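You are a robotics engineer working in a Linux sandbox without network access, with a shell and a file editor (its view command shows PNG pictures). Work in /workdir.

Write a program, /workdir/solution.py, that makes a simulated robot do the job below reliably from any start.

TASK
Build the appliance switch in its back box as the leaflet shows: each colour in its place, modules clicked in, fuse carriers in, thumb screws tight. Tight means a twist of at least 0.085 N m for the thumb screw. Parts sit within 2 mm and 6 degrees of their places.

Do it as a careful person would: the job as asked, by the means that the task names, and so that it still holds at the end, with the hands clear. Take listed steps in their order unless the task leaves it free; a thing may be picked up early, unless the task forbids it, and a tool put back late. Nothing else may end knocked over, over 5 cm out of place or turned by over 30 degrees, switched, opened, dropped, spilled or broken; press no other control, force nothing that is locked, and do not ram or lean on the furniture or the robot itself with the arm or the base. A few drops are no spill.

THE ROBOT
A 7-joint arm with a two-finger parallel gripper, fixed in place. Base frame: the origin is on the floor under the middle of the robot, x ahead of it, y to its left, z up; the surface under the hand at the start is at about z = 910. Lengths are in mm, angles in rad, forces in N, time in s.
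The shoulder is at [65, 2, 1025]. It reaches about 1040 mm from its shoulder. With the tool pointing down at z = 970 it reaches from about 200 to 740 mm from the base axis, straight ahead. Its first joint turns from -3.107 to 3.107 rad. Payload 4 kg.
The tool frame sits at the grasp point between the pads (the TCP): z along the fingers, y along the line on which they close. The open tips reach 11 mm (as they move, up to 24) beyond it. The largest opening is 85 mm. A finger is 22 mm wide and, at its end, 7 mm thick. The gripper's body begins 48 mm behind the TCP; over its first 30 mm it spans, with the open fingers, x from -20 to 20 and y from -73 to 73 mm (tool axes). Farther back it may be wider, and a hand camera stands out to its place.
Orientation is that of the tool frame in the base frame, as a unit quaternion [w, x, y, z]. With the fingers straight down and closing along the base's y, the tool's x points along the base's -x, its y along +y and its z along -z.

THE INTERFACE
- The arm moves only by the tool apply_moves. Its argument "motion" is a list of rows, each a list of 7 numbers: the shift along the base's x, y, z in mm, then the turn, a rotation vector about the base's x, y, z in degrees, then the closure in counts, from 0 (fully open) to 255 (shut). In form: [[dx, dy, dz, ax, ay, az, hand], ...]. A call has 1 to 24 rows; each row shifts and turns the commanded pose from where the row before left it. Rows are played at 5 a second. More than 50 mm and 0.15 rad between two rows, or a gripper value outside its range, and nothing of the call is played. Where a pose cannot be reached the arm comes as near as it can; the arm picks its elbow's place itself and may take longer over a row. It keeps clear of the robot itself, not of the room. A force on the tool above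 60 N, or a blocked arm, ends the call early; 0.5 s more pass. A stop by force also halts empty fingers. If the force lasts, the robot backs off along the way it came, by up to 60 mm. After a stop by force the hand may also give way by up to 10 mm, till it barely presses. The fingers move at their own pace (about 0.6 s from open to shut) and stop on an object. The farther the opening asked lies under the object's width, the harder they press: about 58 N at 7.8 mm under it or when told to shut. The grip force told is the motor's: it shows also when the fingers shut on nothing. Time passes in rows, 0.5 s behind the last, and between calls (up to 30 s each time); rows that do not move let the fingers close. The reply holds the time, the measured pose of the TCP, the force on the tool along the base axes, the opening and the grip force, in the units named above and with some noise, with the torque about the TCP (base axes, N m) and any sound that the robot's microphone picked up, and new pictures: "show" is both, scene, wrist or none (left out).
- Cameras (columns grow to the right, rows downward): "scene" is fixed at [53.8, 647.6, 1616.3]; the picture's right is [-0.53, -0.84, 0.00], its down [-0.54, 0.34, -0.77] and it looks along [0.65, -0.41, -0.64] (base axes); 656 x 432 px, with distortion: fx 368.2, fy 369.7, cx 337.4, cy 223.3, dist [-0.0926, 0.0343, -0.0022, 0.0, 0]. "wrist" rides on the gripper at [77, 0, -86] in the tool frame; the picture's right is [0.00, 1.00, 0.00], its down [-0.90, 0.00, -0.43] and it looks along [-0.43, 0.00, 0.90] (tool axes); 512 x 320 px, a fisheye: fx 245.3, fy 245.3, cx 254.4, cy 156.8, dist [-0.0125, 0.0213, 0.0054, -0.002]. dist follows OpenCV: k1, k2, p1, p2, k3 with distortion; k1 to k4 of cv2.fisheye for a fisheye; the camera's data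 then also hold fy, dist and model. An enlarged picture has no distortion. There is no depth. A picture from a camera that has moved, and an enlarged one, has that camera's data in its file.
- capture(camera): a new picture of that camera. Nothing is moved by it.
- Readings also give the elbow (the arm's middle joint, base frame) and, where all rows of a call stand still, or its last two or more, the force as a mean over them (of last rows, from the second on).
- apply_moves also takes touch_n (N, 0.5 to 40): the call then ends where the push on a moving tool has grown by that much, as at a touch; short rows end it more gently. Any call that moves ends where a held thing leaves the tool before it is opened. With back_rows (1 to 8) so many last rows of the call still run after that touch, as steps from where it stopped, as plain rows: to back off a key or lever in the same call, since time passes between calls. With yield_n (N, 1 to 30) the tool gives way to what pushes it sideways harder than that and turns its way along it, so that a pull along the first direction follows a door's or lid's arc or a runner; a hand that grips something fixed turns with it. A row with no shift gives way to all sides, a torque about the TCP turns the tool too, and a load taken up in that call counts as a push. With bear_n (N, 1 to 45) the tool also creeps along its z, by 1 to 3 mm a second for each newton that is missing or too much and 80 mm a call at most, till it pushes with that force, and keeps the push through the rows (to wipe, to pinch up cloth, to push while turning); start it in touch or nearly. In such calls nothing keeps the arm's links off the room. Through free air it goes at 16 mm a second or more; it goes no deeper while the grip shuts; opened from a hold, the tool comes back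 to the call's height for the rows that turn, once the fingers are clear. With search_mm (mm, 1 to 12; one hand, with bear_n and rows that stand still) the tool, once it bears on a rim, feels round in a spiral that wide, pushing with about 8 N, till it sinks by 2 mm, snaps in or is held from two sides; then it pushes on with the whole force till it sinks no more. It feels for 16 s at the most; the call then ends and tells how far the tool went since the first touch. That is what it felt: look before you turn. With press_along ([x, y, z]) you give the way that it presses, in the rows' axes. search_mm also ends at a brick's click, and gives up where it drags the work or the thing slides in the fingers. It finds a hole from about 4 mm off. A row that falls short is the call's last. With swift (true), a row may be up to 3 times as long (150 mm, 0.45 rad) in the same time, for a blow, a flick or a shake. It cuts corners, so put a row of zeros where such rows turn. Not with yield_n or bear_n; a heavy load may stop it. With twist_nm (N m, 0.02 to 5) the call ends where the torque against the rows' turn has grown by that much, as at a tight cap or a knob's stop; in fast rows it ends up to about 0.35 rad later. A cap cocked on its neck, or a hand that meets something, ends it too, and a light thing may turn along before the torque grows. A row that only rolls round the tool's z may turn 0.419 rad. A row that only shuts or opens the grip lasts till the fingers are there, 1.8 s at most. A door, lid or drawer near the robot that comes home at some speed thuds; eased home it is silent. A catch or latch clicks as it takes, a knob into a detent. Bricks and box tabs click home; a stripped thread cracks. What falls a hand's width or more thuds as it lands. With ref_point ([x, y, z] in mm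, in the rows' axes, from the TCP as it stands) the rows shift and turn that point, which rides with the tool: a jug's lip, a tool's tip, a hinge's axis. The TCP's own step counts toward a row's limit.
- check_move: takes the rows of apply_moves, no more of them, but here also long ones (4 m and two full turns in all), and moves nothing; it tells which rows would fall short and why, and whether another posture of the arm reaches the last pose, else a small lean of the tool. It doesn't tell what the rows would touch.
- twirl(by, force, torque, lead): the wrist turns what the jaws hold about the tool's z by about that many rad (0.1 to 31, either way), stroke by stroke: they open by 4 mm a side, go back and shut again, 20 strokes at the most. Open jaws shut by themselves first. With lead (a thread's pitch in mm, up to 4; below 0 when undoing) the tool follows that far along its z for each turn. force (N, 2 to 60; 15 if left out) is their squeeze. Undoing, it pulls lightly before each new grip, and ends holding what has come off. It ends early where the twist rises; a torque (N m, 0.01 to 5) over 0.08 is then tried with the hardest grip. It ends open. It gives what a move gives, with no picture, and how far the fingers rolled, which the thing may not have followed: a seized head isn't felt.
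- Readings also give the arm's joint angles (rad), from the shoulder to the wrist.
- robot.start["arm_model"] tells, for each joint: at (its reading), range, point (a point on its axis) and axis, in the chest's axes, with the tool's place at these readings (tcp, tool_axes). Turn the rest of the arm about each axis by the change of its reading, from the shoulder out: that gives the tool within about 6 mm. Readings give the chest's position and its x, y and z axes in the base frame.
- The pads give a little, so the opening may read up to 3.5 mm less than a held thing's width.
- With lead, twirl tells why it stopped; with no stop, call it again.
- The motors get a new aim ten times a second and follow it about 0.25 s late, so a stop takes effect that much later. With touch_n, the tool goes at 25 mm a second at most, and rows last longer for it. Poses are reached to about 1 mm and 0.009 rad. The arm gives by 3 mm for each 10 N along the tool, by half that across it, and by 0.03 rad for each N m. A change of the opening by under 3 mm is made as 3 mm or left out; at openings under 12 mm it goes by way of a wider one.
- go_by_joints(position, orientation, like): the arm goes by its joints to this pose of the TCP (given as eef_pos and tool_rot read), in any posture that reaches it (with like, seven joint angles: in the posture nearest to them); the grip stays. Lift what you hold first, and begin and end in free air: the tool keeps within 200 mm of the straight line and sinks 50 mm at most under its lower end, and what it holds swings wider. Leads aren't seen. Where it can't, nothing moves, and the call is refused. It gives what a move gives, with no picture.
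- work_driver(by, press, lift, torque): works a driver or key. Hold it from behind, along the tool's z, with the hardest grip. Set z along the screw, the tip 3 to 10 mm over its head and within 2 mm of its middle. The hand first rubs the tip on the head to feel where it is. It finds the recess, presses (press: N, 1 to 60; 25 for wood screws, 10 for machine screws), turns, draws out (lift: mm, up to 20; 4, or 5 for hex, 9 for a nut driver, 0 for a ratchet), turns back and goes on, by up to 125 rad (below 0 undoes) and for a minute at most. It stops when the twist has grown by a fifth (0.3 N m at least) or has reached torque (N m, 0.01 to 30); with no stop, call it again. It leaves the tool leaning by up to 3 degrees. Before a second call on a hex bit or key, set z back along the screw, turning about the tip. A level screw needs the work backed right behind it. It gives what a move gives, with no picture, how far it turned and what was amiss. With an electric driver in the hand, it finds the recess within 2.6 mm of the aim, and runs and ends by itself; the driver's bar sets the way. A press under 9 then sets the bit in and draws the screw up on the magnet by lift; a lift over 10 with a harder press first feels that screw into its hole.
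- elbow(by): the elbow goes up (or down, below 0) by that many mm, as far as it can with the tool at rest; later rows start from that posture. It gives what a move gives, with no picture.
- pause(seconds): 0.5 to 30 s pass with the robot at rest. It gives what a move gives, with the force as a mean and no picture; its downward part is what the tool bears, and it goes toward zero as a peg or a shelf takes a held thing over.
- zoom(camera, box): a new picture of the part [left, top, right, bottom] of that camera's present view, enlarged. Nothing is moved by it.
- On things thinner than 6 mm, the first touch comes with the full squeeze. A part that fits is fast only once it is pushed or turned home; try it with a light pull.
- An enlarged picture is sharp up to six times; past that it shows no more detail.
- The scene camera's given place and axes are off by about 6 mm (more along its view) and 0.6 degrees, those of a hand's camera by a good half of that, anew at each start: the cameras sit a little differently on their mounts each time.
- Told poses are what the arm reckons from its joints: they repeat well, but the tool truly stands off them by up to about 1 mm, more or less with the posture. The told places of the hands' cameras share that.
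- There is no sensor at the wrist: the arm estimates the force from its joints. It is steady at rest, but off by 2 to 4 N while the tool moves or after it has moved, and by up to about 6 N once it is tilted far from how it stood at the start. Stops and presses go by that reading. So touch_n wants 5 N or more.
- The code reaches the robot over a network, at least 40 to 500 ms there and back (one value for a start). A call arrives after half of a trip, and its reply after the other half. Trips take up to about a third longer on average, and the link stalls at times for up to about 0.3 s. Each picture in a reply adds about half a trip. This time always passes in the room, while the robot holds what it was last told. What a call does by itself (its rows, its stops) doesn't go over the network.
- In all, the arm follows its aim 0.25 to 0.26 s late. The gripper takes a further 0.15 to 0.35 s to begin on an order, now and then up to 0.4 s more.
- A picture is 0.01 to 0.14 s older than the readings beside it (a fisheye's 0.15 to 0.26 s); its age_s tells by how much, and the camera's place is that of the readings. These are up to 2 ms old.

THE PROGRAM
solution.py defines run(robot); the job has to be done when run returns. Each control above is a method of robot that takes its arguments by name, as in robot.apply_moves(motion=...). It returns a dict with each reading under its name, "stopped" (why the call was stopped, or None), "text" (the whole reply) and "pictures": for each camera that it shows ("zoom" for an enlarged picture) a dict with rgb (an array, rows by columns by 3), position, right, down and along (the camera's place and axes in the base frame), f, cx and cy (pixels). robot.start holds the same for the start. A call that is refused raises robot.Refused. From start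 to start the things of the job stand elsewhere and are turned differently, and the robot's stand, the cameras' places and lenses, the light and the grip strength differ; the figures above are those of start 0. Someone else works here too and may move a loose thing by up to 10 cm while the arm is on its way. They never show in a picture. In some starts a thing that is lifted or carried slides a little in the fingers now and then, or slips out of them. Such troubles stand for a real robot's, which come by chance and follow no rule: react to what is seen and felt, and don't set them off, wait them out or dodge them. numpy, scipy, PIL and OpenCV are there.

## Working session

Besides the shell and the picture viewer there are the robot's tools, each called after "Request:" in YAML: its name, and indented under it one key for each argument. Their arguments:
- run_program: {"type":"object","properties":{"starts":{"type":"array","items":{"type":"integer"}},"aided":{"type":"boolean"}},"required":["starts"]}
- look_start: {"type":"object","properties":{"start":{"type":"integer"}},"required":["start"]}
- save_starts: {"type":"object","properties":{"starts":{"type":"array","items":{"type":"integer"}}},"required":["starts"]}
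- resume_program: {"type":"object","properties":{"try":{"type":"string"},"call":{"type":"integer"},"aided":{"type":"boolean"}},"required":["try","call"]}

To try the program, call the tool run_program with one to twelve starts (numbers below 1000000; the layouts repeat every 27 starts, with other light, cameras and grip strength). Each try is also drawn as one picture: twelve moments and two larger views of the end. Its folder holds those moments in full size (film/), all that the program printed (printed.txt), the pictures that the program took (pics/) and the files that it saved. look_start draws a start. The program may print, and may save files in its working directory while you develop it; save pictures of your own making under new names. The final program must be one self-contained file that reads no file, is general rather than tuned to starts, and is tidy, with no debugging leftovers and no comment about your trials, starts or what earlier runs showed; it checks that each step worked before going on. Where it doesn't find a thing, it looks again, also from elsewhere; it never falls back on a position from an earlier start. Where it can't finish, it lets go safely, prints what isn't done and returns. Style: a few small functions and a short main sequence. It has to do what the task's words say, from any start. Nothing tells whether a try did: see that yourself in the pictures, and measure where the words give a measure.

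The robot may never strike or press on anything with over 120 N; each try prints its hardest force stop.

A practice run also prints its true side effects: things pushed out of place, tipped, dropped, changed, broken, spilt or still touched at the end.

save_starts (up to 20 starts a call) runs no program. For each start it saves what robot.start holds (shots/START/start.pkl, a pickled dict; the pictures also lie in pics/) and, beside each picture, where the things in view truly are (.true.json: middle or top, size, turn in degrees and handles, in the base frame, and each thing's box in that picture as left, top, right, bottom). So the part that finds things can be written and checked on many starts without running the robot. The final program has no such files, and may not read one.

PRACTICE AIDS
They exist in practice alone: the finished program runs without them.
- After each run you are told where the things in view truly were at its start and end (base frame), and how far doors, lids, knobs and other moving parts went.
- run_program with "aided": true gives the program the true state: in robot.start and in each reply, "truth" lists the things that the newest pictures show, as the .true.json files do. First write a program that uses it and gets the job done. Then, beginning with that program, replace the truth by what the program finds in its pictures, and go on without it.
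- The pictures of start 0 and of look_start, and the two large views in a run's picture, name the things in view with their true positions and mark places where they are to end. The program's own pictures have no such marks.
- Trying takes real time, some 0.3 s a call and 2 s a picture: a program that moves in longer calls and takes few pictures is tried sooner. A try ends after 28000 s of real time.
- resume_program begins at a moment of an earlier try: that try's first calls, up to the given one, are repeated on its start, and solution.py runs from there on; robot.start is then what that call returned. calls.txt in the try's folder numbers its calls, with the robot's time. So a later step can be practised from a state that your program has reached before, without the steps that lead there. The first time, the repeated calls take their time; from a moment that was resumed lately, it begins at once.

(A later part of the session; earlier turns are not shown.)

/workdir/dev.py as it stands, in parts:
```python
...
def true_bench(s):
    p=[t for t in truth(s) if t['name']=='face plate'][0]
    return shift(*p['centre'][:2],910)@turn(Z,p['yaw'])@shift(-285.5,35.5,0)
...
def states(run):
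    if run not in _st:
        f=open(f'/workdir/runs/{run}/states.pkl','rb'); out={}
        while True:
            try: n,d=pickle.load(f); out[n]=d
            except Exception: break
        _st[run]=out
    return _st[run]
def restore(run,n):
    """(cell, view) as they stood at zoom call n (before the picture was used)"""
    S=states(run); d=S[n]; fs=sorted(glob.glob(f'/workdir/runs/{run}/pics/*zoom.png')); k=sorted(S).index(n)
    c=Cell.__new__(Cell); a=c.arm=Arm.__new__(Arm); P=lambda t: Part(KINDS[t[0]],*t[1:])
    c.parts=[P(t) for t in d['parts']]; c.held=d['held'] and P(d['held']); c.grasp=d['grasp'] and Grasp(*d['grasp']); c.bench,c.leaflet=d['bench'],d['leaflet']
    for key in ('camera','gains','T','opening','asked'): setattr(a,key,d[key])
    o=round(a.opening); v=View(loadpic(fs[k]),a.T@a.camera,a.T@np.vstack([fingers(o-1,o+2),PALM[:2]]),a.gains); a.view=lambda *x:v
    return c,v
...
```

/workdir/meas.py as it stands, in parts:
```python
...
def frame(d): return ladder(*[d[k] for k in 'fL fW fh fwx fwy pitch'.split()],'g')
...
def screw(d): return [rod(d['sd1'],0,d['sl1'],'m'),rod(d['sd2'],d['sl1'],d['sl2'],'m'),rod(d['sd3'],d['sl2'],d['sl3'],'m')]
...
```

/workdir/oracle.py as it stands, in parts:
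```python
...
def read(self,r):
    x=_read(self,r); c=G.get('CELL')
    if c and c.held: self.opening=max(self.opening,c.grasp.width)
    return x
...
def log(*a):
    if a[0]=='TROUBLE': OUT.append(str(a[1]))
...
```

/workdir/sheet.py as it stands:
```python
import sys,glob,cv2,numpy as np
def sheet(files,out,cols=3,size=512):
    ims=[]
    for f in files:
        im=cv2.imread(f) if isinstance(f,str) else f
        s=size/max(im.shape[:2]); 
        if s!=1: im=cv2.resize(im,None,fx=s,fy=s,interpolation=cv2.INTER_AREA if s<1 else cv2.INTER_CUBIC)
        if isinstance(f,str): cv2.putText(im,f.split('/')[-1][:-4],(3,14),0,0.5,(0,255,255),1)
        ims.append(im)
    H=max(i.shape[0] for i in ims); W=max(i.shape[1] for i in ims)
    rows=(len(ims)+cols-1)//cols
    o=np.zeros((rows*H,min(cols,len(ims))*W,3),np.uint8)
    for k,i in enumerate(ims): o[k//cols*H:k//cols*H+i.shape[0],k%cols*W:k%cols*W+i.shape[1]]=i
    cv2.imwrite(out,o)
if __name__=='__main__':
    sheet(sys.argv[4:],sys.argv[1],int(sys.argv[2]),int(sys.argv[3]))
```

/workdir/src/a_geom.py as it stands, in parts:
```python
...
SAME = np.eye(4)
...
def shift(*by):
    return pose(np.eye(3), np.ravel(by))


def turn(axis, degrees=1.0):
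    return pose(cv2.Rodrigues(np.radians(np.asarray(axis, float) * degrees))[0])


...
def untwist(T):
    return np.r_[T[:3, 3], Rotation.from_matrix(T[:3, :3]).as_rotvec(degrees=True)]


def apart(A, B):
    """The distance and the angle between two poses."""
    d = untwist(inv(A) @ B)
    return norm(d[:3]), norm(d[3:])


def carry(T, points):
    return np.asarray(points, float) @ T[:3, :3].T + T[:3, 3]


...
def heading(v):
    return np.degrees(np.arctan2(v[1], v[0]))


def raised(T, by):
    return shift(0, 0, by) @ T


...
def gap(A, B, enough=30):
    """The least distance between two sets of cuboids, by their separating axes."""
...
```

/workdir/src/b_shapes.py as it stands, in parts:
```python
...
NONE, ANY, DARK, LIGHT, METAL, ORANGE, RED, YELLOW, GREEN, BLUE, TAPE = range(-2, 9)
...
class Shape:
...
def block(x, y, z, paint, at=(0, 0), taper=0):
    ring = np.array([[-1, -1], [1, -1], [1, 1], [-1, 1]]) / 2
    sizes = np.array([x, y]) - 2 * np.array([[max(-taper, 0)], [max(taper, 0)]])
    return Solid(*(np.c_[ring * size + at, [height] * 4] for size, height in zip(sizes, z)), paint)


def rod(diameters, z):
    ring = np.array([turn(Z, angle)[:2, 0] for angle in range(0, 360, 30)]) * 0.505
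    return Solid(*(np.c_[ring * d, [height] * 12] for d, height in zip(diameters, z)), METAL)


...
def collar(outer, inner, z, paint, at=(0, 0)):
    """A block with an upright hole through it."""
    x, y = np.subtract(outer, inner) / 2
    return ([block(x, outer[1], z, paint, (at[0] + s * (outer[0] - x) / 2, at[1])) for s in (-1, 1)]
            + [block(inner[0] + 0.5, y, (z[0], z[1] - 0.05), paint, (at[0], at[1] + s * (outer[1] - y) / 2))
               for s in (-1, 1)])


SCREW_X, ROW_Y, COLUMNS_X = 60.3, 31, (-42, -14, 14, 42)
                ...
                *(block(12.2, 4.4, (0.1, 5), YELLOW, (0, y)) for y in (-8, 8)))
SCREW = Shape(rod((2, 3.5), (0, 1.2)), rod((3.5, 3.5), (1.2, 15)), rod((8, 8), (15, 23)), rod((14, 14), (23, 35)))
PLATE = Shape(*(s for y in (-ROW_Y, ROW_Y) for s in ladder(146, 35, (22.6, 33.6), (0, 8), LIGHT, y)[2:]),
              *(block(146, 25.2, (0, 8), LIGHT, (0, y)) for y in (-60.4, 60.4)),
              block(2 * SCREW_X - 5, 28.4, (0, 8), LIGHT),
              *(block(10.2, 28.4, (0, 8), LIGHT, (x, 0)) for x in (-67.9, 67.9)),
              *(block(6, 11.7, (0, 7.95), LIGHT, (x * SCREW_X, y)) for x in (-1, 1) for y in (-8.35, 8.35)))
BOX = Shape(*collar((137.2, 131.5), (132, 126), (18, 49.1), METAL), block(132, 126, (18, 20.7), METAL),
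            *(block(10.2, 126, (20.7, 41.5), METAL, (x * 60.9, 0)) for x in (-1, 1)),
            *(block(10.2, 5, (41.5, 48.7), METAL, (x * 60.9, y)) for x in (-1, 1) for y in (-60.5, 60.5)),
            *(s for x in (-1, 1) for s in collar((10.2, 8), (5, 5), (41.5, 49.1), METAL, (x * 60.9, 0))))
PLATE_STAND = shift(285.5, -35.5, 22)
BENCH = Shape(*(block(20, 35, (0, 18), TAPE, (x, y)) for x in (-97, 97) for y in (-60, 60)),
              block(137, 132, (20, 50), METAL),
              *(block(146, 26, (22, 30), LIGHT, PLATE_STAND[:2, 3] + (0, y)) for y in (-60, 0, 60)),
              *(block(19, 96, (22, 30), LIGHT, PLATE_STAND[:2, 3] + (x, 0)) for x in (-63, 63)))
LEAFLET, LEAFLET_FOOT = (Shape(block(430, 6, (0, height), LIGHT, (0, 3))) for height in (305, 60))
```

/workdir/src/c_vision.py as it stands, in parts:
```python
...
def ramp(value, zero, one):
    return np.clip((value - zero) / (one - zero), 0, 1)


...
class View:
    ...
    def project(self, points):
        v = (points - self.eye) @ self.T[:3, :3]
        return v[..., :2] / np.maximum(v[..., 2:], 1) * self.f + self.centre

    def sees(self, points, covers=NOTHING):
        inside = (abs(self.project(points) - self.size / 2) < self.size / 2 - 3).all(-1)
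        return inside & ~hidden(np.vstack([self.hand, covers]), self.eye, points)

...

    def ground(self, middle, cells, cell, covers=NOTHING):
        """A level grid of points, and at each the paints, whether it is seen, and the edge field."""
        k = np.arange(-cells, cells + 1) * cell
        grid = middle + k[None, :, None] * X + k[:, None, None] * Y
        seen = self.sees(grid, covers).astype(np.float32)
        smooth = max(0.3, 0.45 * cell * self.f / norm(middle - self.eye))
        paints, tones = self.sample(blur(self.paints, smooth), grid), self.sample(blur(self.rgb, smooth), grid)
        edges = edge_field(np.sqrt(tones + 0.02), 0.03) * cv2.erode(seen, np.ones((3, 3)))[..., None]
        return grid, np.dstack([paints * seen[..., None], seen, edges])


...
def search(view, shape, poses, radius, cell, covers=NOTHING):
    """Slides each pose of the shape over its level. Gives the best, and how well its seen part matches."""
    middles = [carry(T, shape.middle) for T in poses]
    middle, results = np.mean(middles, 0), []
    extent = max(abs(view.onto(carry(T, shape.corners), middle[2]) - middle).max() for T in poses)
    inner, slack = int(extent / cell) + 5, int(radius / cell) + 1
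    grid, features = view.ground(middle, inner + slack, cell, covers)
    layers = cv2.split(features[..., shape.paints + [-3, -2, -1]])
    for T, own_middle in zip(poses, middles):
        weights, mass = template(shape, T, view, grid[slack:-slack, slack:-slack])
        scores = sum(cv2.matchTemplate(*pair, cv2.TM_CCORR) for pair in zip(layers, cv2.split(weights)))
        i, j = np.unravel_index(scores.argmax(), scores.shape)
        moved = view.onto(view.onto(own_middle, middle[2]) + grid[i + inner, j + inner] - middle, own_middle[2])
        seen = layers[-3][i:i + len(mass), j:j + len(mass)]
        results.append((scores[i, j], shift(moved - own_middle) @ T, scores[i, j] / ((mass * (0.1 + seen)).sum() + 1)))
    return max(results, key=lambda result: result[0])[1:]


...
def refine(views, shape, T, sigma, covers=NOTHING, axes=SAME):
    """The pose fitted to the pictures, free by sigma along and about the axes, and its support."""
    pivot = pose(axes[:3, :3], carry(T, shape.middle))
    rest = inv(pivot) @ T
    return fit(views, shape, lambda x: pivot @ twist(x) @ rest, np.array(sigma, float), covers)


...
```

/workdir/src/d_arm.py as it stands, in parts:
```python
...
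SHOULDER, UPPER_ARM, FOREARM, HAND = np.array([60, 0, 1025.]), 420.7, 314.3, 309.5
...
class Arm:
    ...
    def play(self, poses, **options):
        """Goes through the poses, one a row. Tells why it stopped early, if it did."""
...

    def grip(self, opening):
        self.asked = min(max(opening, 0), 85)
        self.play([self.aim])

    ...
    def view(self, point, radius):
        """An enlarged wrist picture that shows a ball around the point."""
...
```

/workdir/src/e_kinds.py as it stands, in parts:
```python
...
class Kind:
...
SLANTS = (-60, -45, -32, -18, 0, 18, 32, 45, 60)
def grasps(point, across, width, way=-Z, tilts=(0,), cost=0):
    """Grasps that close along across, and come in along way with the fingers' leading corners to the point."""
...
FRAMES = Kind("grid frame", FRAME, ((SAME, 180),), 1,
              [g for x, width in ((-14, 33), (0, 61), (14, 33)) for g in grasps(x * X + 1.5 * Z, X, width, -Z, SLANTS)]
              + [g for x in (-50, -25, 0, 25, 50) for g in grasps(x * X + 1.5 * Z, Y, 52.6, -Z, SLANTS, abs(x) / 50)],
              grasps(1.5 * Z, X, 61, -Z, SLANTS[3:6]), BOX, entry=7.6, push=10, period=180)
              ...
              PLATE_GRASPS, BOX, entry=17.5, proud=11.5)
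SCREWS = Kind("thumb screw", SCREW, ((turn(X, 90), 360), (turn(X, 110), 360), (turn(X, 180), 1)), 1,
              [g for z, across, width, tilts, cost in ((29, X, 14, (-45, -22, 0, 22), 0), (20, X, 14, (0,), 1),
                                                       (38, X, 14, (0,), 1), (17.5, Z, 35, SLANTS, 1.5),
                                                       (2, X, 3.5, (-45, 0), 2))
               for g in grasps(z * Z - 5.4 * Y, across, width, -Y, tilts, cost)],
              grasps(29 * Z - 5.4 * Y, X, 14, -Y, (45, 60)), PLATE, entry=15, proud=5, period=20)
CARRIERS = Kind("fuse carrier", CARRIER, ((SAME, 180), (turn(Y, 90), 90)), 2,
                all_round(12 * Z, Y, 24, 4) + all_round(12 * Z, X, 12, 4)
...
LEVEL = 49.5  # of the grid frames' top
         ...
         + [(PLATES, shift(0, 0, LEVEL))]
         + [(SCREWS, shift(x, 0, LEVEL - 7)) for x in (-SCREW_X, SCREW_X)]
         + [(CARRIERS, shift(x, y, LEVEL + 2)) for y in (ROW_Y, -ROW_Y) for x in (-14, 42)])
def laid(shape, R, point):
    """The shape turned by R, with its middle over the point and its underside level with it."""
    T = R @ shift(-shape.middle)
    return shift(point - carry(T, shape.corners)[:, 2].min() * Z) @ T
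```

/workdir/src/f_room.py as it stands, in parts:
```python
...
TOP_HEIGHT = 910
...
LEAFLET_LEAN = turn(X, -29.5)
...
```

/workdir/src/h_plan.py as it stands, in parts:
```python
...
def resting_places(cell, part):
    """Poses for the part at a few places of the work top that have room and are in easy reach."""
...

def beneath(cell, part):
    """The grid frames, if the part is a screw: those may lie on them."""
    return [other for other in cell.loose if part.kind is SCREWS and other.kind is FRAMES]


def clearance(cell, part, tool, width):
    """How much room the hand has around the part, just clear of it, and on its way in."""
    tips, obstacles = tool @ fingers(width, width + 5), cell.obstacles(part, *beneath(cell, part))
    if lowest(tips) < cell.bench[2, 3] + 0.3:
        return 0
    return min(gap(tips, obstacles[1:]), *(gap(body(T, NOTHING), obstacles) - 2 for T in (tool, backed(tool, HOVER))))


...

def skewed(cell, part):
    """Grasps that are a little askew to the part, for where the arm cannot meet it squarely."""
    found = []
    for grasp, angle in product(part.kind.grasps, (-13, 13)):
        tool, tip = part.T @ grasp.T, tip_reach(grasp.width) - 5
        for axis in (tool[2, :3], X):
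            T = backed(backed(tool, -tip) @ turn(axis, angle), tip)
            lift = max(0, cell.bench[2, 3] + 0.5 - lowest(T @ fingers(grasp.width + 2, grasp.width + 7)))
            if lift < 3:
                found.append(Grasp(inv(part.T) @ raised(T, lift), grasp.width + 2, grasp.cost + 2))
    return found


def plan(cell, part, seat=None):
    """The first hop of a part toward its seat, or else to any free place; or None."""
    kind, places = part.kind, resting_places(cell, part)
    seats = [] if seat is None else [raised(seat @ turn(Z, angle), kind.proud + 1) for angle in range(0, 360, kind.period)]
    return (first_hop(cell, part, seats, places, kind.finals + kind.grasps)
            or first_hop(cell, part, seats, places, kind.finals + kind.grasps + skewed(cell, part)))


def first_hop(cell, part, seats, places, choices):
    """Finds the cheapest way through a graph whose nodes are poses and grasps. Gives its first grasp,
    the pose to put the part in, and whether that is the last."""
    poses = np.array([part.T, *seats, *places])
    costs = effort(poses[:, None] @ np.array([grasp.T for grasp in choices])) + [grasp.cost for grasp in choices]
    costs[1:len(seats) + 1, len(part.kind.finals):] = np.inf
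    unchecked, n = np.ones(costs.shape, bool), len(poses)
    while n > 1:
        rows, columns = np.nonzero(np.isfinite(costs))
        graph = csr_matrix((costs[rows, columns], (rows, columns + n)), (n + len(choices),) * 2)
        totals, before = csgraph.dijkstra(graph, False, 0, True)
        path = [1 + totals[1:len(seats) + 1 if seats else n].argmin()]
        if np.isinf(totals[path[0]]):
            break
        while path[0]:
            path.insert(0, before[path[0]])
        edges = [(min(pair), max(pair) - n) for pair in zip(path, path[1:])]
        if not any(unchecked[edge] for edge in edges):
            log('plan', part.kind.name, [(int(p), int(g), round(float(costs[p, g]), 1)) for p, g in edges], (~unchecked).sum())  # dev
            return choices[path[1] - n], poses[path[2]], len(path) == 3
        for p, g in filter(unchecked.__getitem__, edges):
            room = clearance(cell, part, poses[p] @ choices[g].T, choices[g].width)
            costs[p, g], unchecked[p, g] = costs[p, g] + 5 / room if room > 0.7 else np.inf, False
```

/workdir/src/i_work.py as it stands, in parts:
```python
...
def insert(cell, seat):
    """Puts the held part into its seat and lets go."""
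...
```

View /workdir/v/a.png

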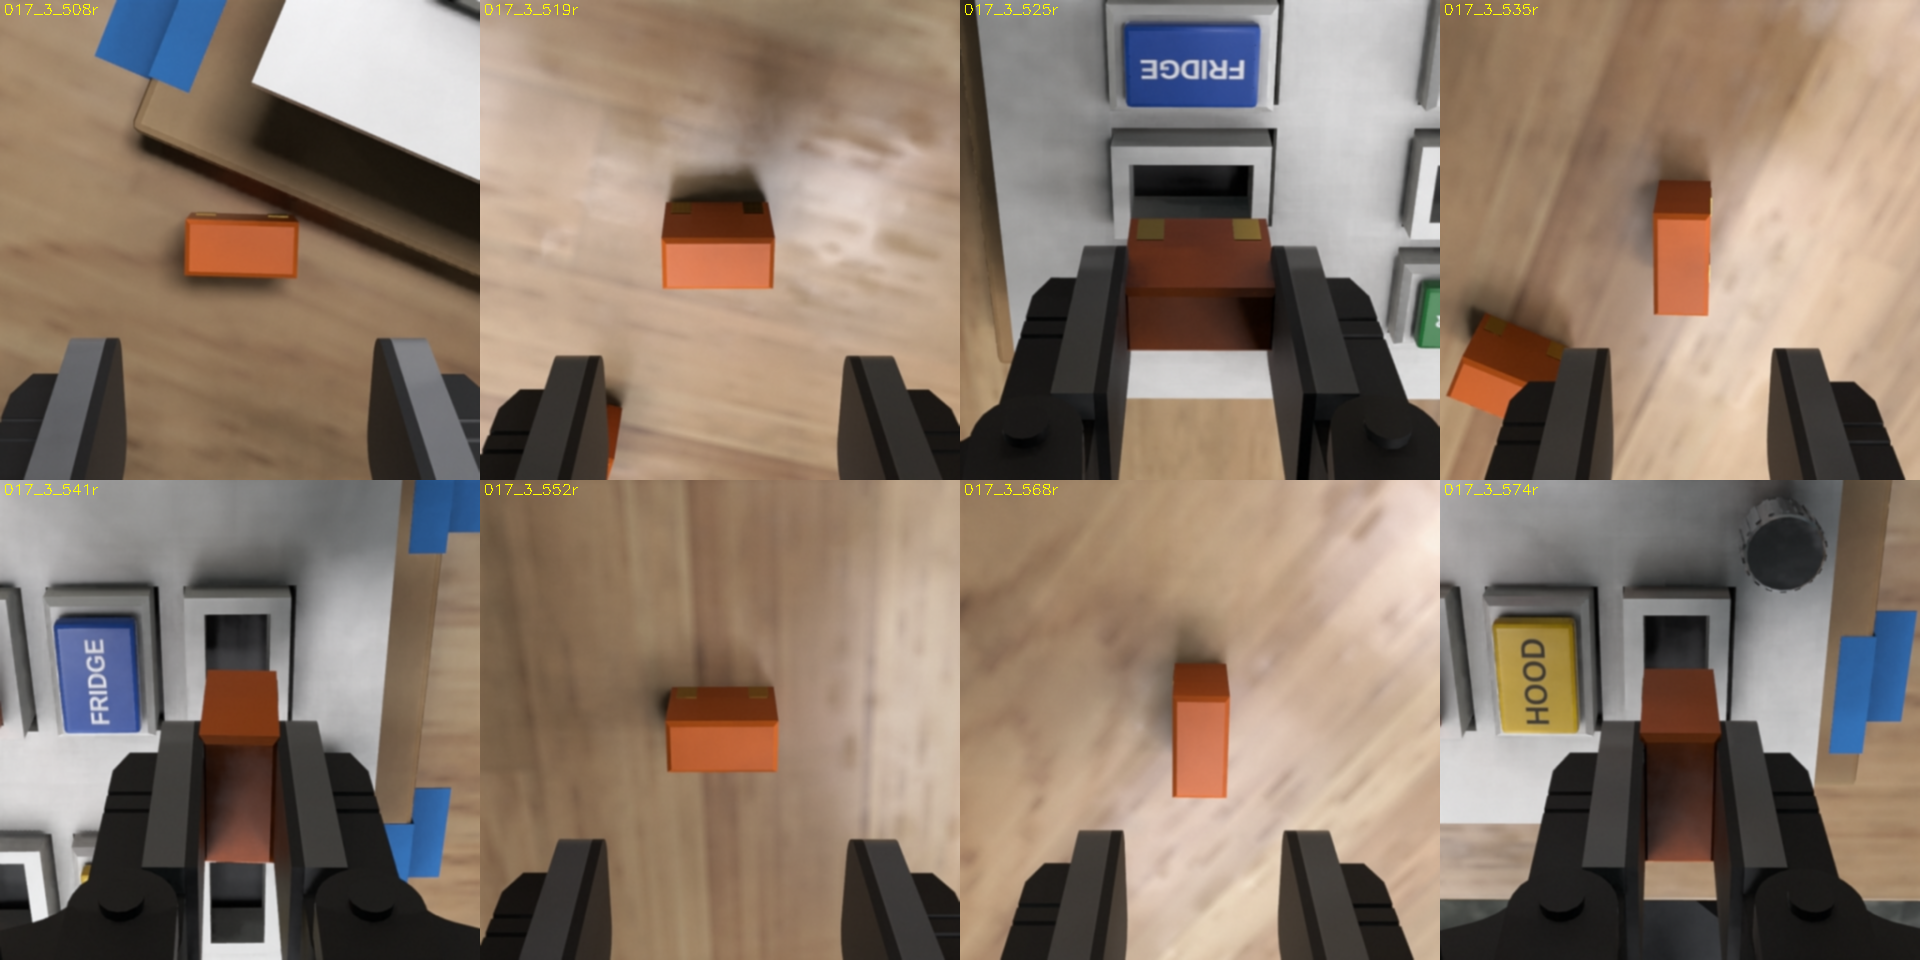

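```bash
cd /workdir && cp -r src old/src_017
cat > /tmp/l2.py <<'E'
from dev import *
def borne_out(view,T):
    tot=[]
    for shape,at in ((BOX,SAME),(PLATE,PLATE_STAND)):
        try:
            share=view.sees(carry(T@at,shape.corners)).mean()
            tot.append((round(float(share),2),round(float(refine([view],shape,T@at,(6,6,3,.3,.3,1.5))[1]),2)))
        except Trouble: tot.append((0,0))
    return tot
for s in (0,3,4,6,7,10):
    R=f'017_start{s}'; S=states(R); ns=sorted(S)[:3]; B=true_bench(s)
    for n,pan in zip(ns,(0,-40,40)):
        c,v=restore(R,n); ahead = SHOULDER * (1, 1, 0) + carry(turn(Z, pan), 430 * X) + TOP_HEIGHT * Z
        poses = [laid(BENCH, turn(Z, pan + angle), ahead) for angle in range(-120, -59, 3)]
        T,m=search(v,BENCH,poses,330,3); ok=apart(T,B)
        out=''
        if ok[0]<20:
            poses=[B@shift(x,238,0)@turn(Z,a)@LEAFLET_LEAN for x in range(-210,91,50) for a in range(-9,10,3)]
            t=time.time()
            L,sup=refine([v],LEAFLET,search(v,LEAFLET_FOOT,poses,30,4)[0],(4,4,.2,.5,.5,1.5)); out=(untwist(inv(B)@L@inv(LEAFLET_LEAN))[[0,1,5]],round(sup,2),round(time.time()-t,1))
        print(s,pan,np.round(ok),round(float(m),2),borne_out(v,T),out)
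E
python3 - <<'E'
import sys; sys.path.insert(0,'/workdir'); exec(open('/tmp/l2.py').read())
E
```

```text
0 0 [6. 0.] 0.66 [(0.86, 0.55), (0.69, 0.71)] (array([ 46.79, 220.06,   0.41]), np.float64(0.81), 0.7)
0 -40 [593.  49.] 0.5 [(0.49, 0.18), (0, 0)] 
0 40 [249.  10.] 0.48 [(0.63, 0.19), (0, 0)] 
3 0 [335.  33.] 0.49 [(0.82, 0.16), (0, 0)] 
3 -40 [7. 1.] 0.58 [(1.0, 0.68), (0.39, 0.95)] (array([-25.51, 256.08,   0.79]), np.float64(0.86), 0.7)
3 40 [489.  73.] 0.44 [(0.81, 0.16), (0.0, 0.28)] 
4 0 [4. 0.] 0.63 [(1.0, 0.66), (0.97, 0.71)] (array([ 17.04, 243.22,  -0.05]), np.float64(0.92), 1.0)
4 -40 [461.  55.] 0.47 [(0.65, 0.17), (0, 0)] 
4 40 [22. 10.] 0.45 [(0.95, 0.25), (0, 0)] 
6 0 [5. 0.] 0.52 [(1.0, 0.71), (0.39, 0.91)] (array([ 25.59, 247.82,  -2.21]), np.float64(0.99), 0.8)
6 -40 [528.  43.] 0.55 [(0.54, 0.14), (0, 0)] 
6 40 [346.  28.] 0.46 [(0.81, 0.16), (0.0, 0.82)] 
7 0 [5. 0.] 0.51 [(0.14, 0.68), (0.76, 0.76)] (array([-166.07,  219.64,   -0.84]), np.float64(0.76), 1.0)
7 -40 [504.  70.] 0.44 [(0.72, 0.12), (0, 0)] 
7 40 [10. 10.] 0.48 [(1.0, 0.28), (0, 0)] (array([-144.28,  226.31,   -0.95]), np.float64(0.98), 0.7)
10 0 [540.  72.] 0.5 [(0.61, 0.18), (0, 0)] 
10 -40 [879. 109.] 0.38 [(0.93, 0.15), (0.03, 0.3)] 
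10 40 [3. 1.] 0.63 [(1.0, 0.69), (0.65, 0.83)] (array([-103.55,  224.06,   -3.42]), np.float64(0.98), 0.6)
```

```bash
cd /workdir && cat > /tmp/ed.py <<'E'
def sub(f,a,b,n=1):
    p='/workdir/src/'+f; s=open(p).read()
    assert s.count(a)>=1,(f,a)
    assert n!=1 or s.count(a)==1,(f,'multi',a)
    open(p,'w').write(s.replace(a,b))
def cut(f,a,b,new):
    """replace from the start of a up to (not including) b; b None = end"""
    p='/workdir/src/'+f; s=open(p).read(); i=s.index(a); j=s.index(b,i+1) if b else len(s)
    open(p,'w').write(s[:i]+new+s[j:])
E
cp /tmp/ed.py ed.py; python3 - <<'E'
from ed import *
# shapes
sub('b_shapes.py','''SCREW = Shape(rod((2, 3.5), (0, 1.2)), rod((3.5, 3.5), (1.2, 15)), rod((8, 8), (15, 23)), rod((14, 14), (23, 35)))''',
'''SCREW = Shape(rod((1.6, 3.5), (0, 1)), rod((3.5, 3.5), (1, 15.4)), rod((8, 8), (15.4, 24.4)), rod((14, 14), (24.4, 35)))''')
sub('b_shapes.py','''              block(2 * SCREW_X - 5, 28.4, (0, 8), LIGHT),
              *(block(10.2, 28.4, (0, 8), LIGHT, (x, 0)) for x in (-67.9, 67.9)),
              *(block(6, 11.7, (0, 7.95), LIGHT, (x * SCREW_X, y)) for x in (-1, 1) for y in (-8.35, 8.35)))''',
'''              block(2 * SCREW_X - 4.2, 28.4, (0, 8), LIGHT),
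              *(block(10.6, 28.4, (0, 8), LIGHT, (x, 0)) for x in (-67.7, 67.7)),
              *(block(6, 12.1, (0, 7.95), LIGHT, (x * SCREW_X, y)) for x in (-1, 1) for y in (-8.15, 8.15)))''')
sub('b_shapes.py','collar((10.2, 8), (5, 5),','collar((10.2, 8), (4.2, 4.2),')
# kinds
cut('e_kinds.py','SCREWS = Kind(','CARRIERS = Kind(','''SCREWS = Kind("thumb screw", SCREW, ((turn(X, 90), 360), (turn(X, 105), 360), (turn(X, 180), 1)), 1,
              [g for z, across, width, tilts, cost in ((29.5, X, 14, (-45, -22, 0, 22), 0), (21, X, 14, (0,), 1),
                                                       (38, X, 14, (0,), 1), (17.5, Z, 35, SLANTS, 1.5),
                                                       (0, X, 3.5, (0,), 2), (4.5, X, 3.5, (-45, 45), 2))
               for g in grasps(z * Z - 5.4 * Y, across, width, -Y, tilts, cost)],
              grasps(29.5 * Z - 5.4 * Y, X, 14, -Y, (45, 60)), PLATE, entry=15.4, proud=4.4, period=20)
''')
sub('e_kinds.py','shift(x, 0, LEVEL - 7))','shift(x, 0, LEVEL - 7.4))')
sub('e_kinds.py','((SAME, 180), (turn(Y, 90), 90)), 2,','((SAME, 180), (turn(Y, 90), 90), (turn(Y, -90), 0)), 3,')
# vision
sub('c_vision.py','''Gives the best, and how well its seen part matches."""''','''Gives them, the best first, each with how well its seen part matches."""''')
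sub('c_vision.py','''    return max(results, key=lambda result: result[0])[1:]''','''    return [result[1:] for result in sorted(results, key=lambda result: -result[0])]''')
sub('c_vision.py','''    def ground(self''','''    def changes(self, before, corners):
        """Where the picture differs from an earlier one from about the same place, both showing the four corners."""
        warp = cv2.getPerspectiveTransform(np.float32(before.project(corners)), np.float32(self.project(corners)))
        then = np.log(cv2.warpPerspective(before.rgb, warp, self.size.tolist(), borderMode=cv2.BORDER_REPLICATE) + 0.04)
        now, near = np.log(self.rgb + 0.04), np.ones((5, 5))
        now -= np.median(now - then)
        return ramp(np.maximum(cv2.erode(then, near) - now, now - cv2.dilate(then, near)).max(2), 0.1, 0.25)

    def ground(self''')
# arm
sub('d_arm.py','''    def grip(self, opening):''','''    def wiggle(self, force, radius):
        """Pushes down while the tool goes round its place in a widening circle."""
        rows = [shift(radius * min(1, k / 8) * turn(Z, 45 * k)[:3, 0]) @ self.aim for k in range(1, 17)]
        self.play(rows + [self.aim] * 2, bear_n=force, press_along=[0, 0, -1])

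    def grip(self, opening):''')
# planning
cut('h_plan.py','def beneath(','def clearance(','''def rides(screw, frame):
    """Whether the one is a screw that lies across the other, a grid frame."""
    return screw.kind is SCREWS and frame.kind is FRAMES and gap(raised(screw.cuboids, -7), frame.cuboids) < -1.5


def beneath(cell, part):
    return [frame for frame in cell.loose if rides(part, frame)]


''')
cut('h_plan.py','def plan(','def first_hop(','''def equal_poses(part):
    """The poses that describe a part equally well: a screw is round, and its grasps take its y to point up."""
    if part.kind is not SCREWS:
        return [part.T]
    level = heading(part.T[2, 1::-1] * (1, -1))
    return [part.T @ turn(Z, level + spin) for spin in range(0, 360 if abs(part.T[2, 2]) > 0.8 else 1, 40)]


def plan(cell, part, seat=None):
    """The first hop of a part toward its seat, or else to any free place; or None."""
    kind, places = part.kind, resting_places(cell, part)
    seats = [] if seat is None else [raised(seat @ turn(Z, angle), kind.proud + 1) for angle in range(0, 360, kind.period)]
    choices = [grasp for grasp in kind.finals + kind.grasps if grasp.width < 4 or not beneath(cell, part)]
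    for askew, part.T in product((False, True), equal_poses(part)):
        hop = first_hop(cell, part, seats, places, choices + (skewed(cell, part, choices) if askew else []))
        if hop:
            return hop


''')
sub('h_plan.py','def skewed(cell, part):','def skewed(cell, part, choices):')
sub('h_plan.py','product(part.kind.grasps, (-13, 13))','product(choices, (-13, 13))')
sub('h_plan.py','    choices = [grasp for grasp in kind.finals + kind.grasps if grasp.width < 4 or not beneath(cell, part)]\n',
 '    choices = [grasp for grasp in kind.grasps if grasp.width < 4] if beneath(cell, part) else kind.finals + kind.grasps\n')
E
cat oracle.py
```

```text
"""Kinematic run of the whole job with perfect perception: tests planning and routing."""
from dev import *
import dev, random
G=dev.__dict__
def setup(s,seed=None):
    cell=Cell(Fake(s)); cell.bench=B=true_bench(s); cell.parts=[Part(BOXES,B,True)]
    cell.leaflet=shift(-45,240,0)@LEAFLET_LEAN@cuboid((-222,222),(-6,40),(0,312))
    src=s if seed is None else seed%14
    M=B@inv(true_bench(src))
    for t in truth(src):
        k=[k for k,_ in STEPS if k.name in t['name']]
        if not k: continue
        sh,T=tpose(t); k=k[0]; T=M@T
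        low=carry(T,sh.corners)[:,2].min()-910
        T=shift(0,0,(22 if k is PLATES else low if k is SCREWS and low>2 else 0)-low)@T
        if seed is not None and k.host in (FRAME,FUSE): T=shift(carry(T,sh.middle))@turn(Z,random.Random(seed+len(cell.parts)).uniform(0,360))@shift(-carry(T,sh.middle))@T
        cell.parts.append(Part(k,T,False,True))
    r=random.Random(seed or s)
    while True:
        T=laid(SCREW,turn(Z,r.uniform(0,360))@turn(X,90),carry(B,(r.uniform(60,370),r.uniform(-130,230),0)))
        if gap(T@SCREW.cuboids,cell.things())>3: break
    cell.parts.append(Part(SCREWS,T,False,True))
    for p in cell.loose:
        if gap(p.cuboids,(B@cell.leaflet)[None])<3: cell.leaflet=shift(0,60,0)@cell.leaflet
    cell.arm.robot.T=home(B[:3,3]); cell.arm.read(cell.arm.robot.reply())
    return cell
def grip(self,o):
    self.asked=min(max(o,0),85); self.play([self.aim]); w=getattr(self,'width',0); self.opening=max(self.opening,w)
_read=Arm.read
def read(self,r):
    x=_read(self,r); c=G.get('CELL')
    if c and c.held: self.opening=max(self.opening,c.grasp.width)
    return x
Arm.read=read; Arm.grip=grip
_take=take
def take2(cell,part,grasp):
    cell.arm.width=grasp.width; HOPS.append(part.kind.name[:3]); _take(cell,part,grasp); cell.arm.width=0
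G['take']=take2; G['observe']=lambda *a:None; G['refine']=lambda v,s,T,*a,**k:(T,.8)
Fake.twirl=lambda s,**k:dict(s.reply(),stopped='twist')
Arm.view=lambda *a:None
HOPS=[]; OUT=[]
def log(*a):
    if a[0]=='TROUBLE': OUT.append(str(a[1]))
G['log']=log; G['range']=lambda *a:range(*((3,) if a==(10,) else a))
_route=Cell.route
def job(s,seed=None):
    cell=setup(s,seed); HOPS.clear(); t0=time.time(); bad=[]
    for kind,seat in STEPS:
        OUT.clear(); seat=cell.bench@seat
        try: fit_part(cell,kind,seat)
        except Trouble as e:
            p=min((p for p in cell.loose if p.kind is kind),key=lambda p:norm(p.middle-seat[:3,3]),default=None)
            bad.append(f"FAIL {kind.name} {carry(inv(cell.bench),p.middle).round()[:2] if p else ''} r{norm((p.middle-SHOULDER)[:2]) if p else 0:.0f} {set(OUT)}")
            if cell.held: cell.held=None
            if p: cell.parts.remove(p)
            cell.parts.append(Part(kind,seat,True)); continue
        if OUT: bad.append(f"{kind.name} {len(OUT)} {set(OUT)}")
    print(s,seed,'hops',len(HOPS),'sim',round(cell.arm.robot.t),'cpu',round(time.time()-t0),*bad,sep=' ',flush=True)
if __name__=='__main__':
    for a in sys.argv[1:]:
        job(*map(int,a.split(',')))
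```

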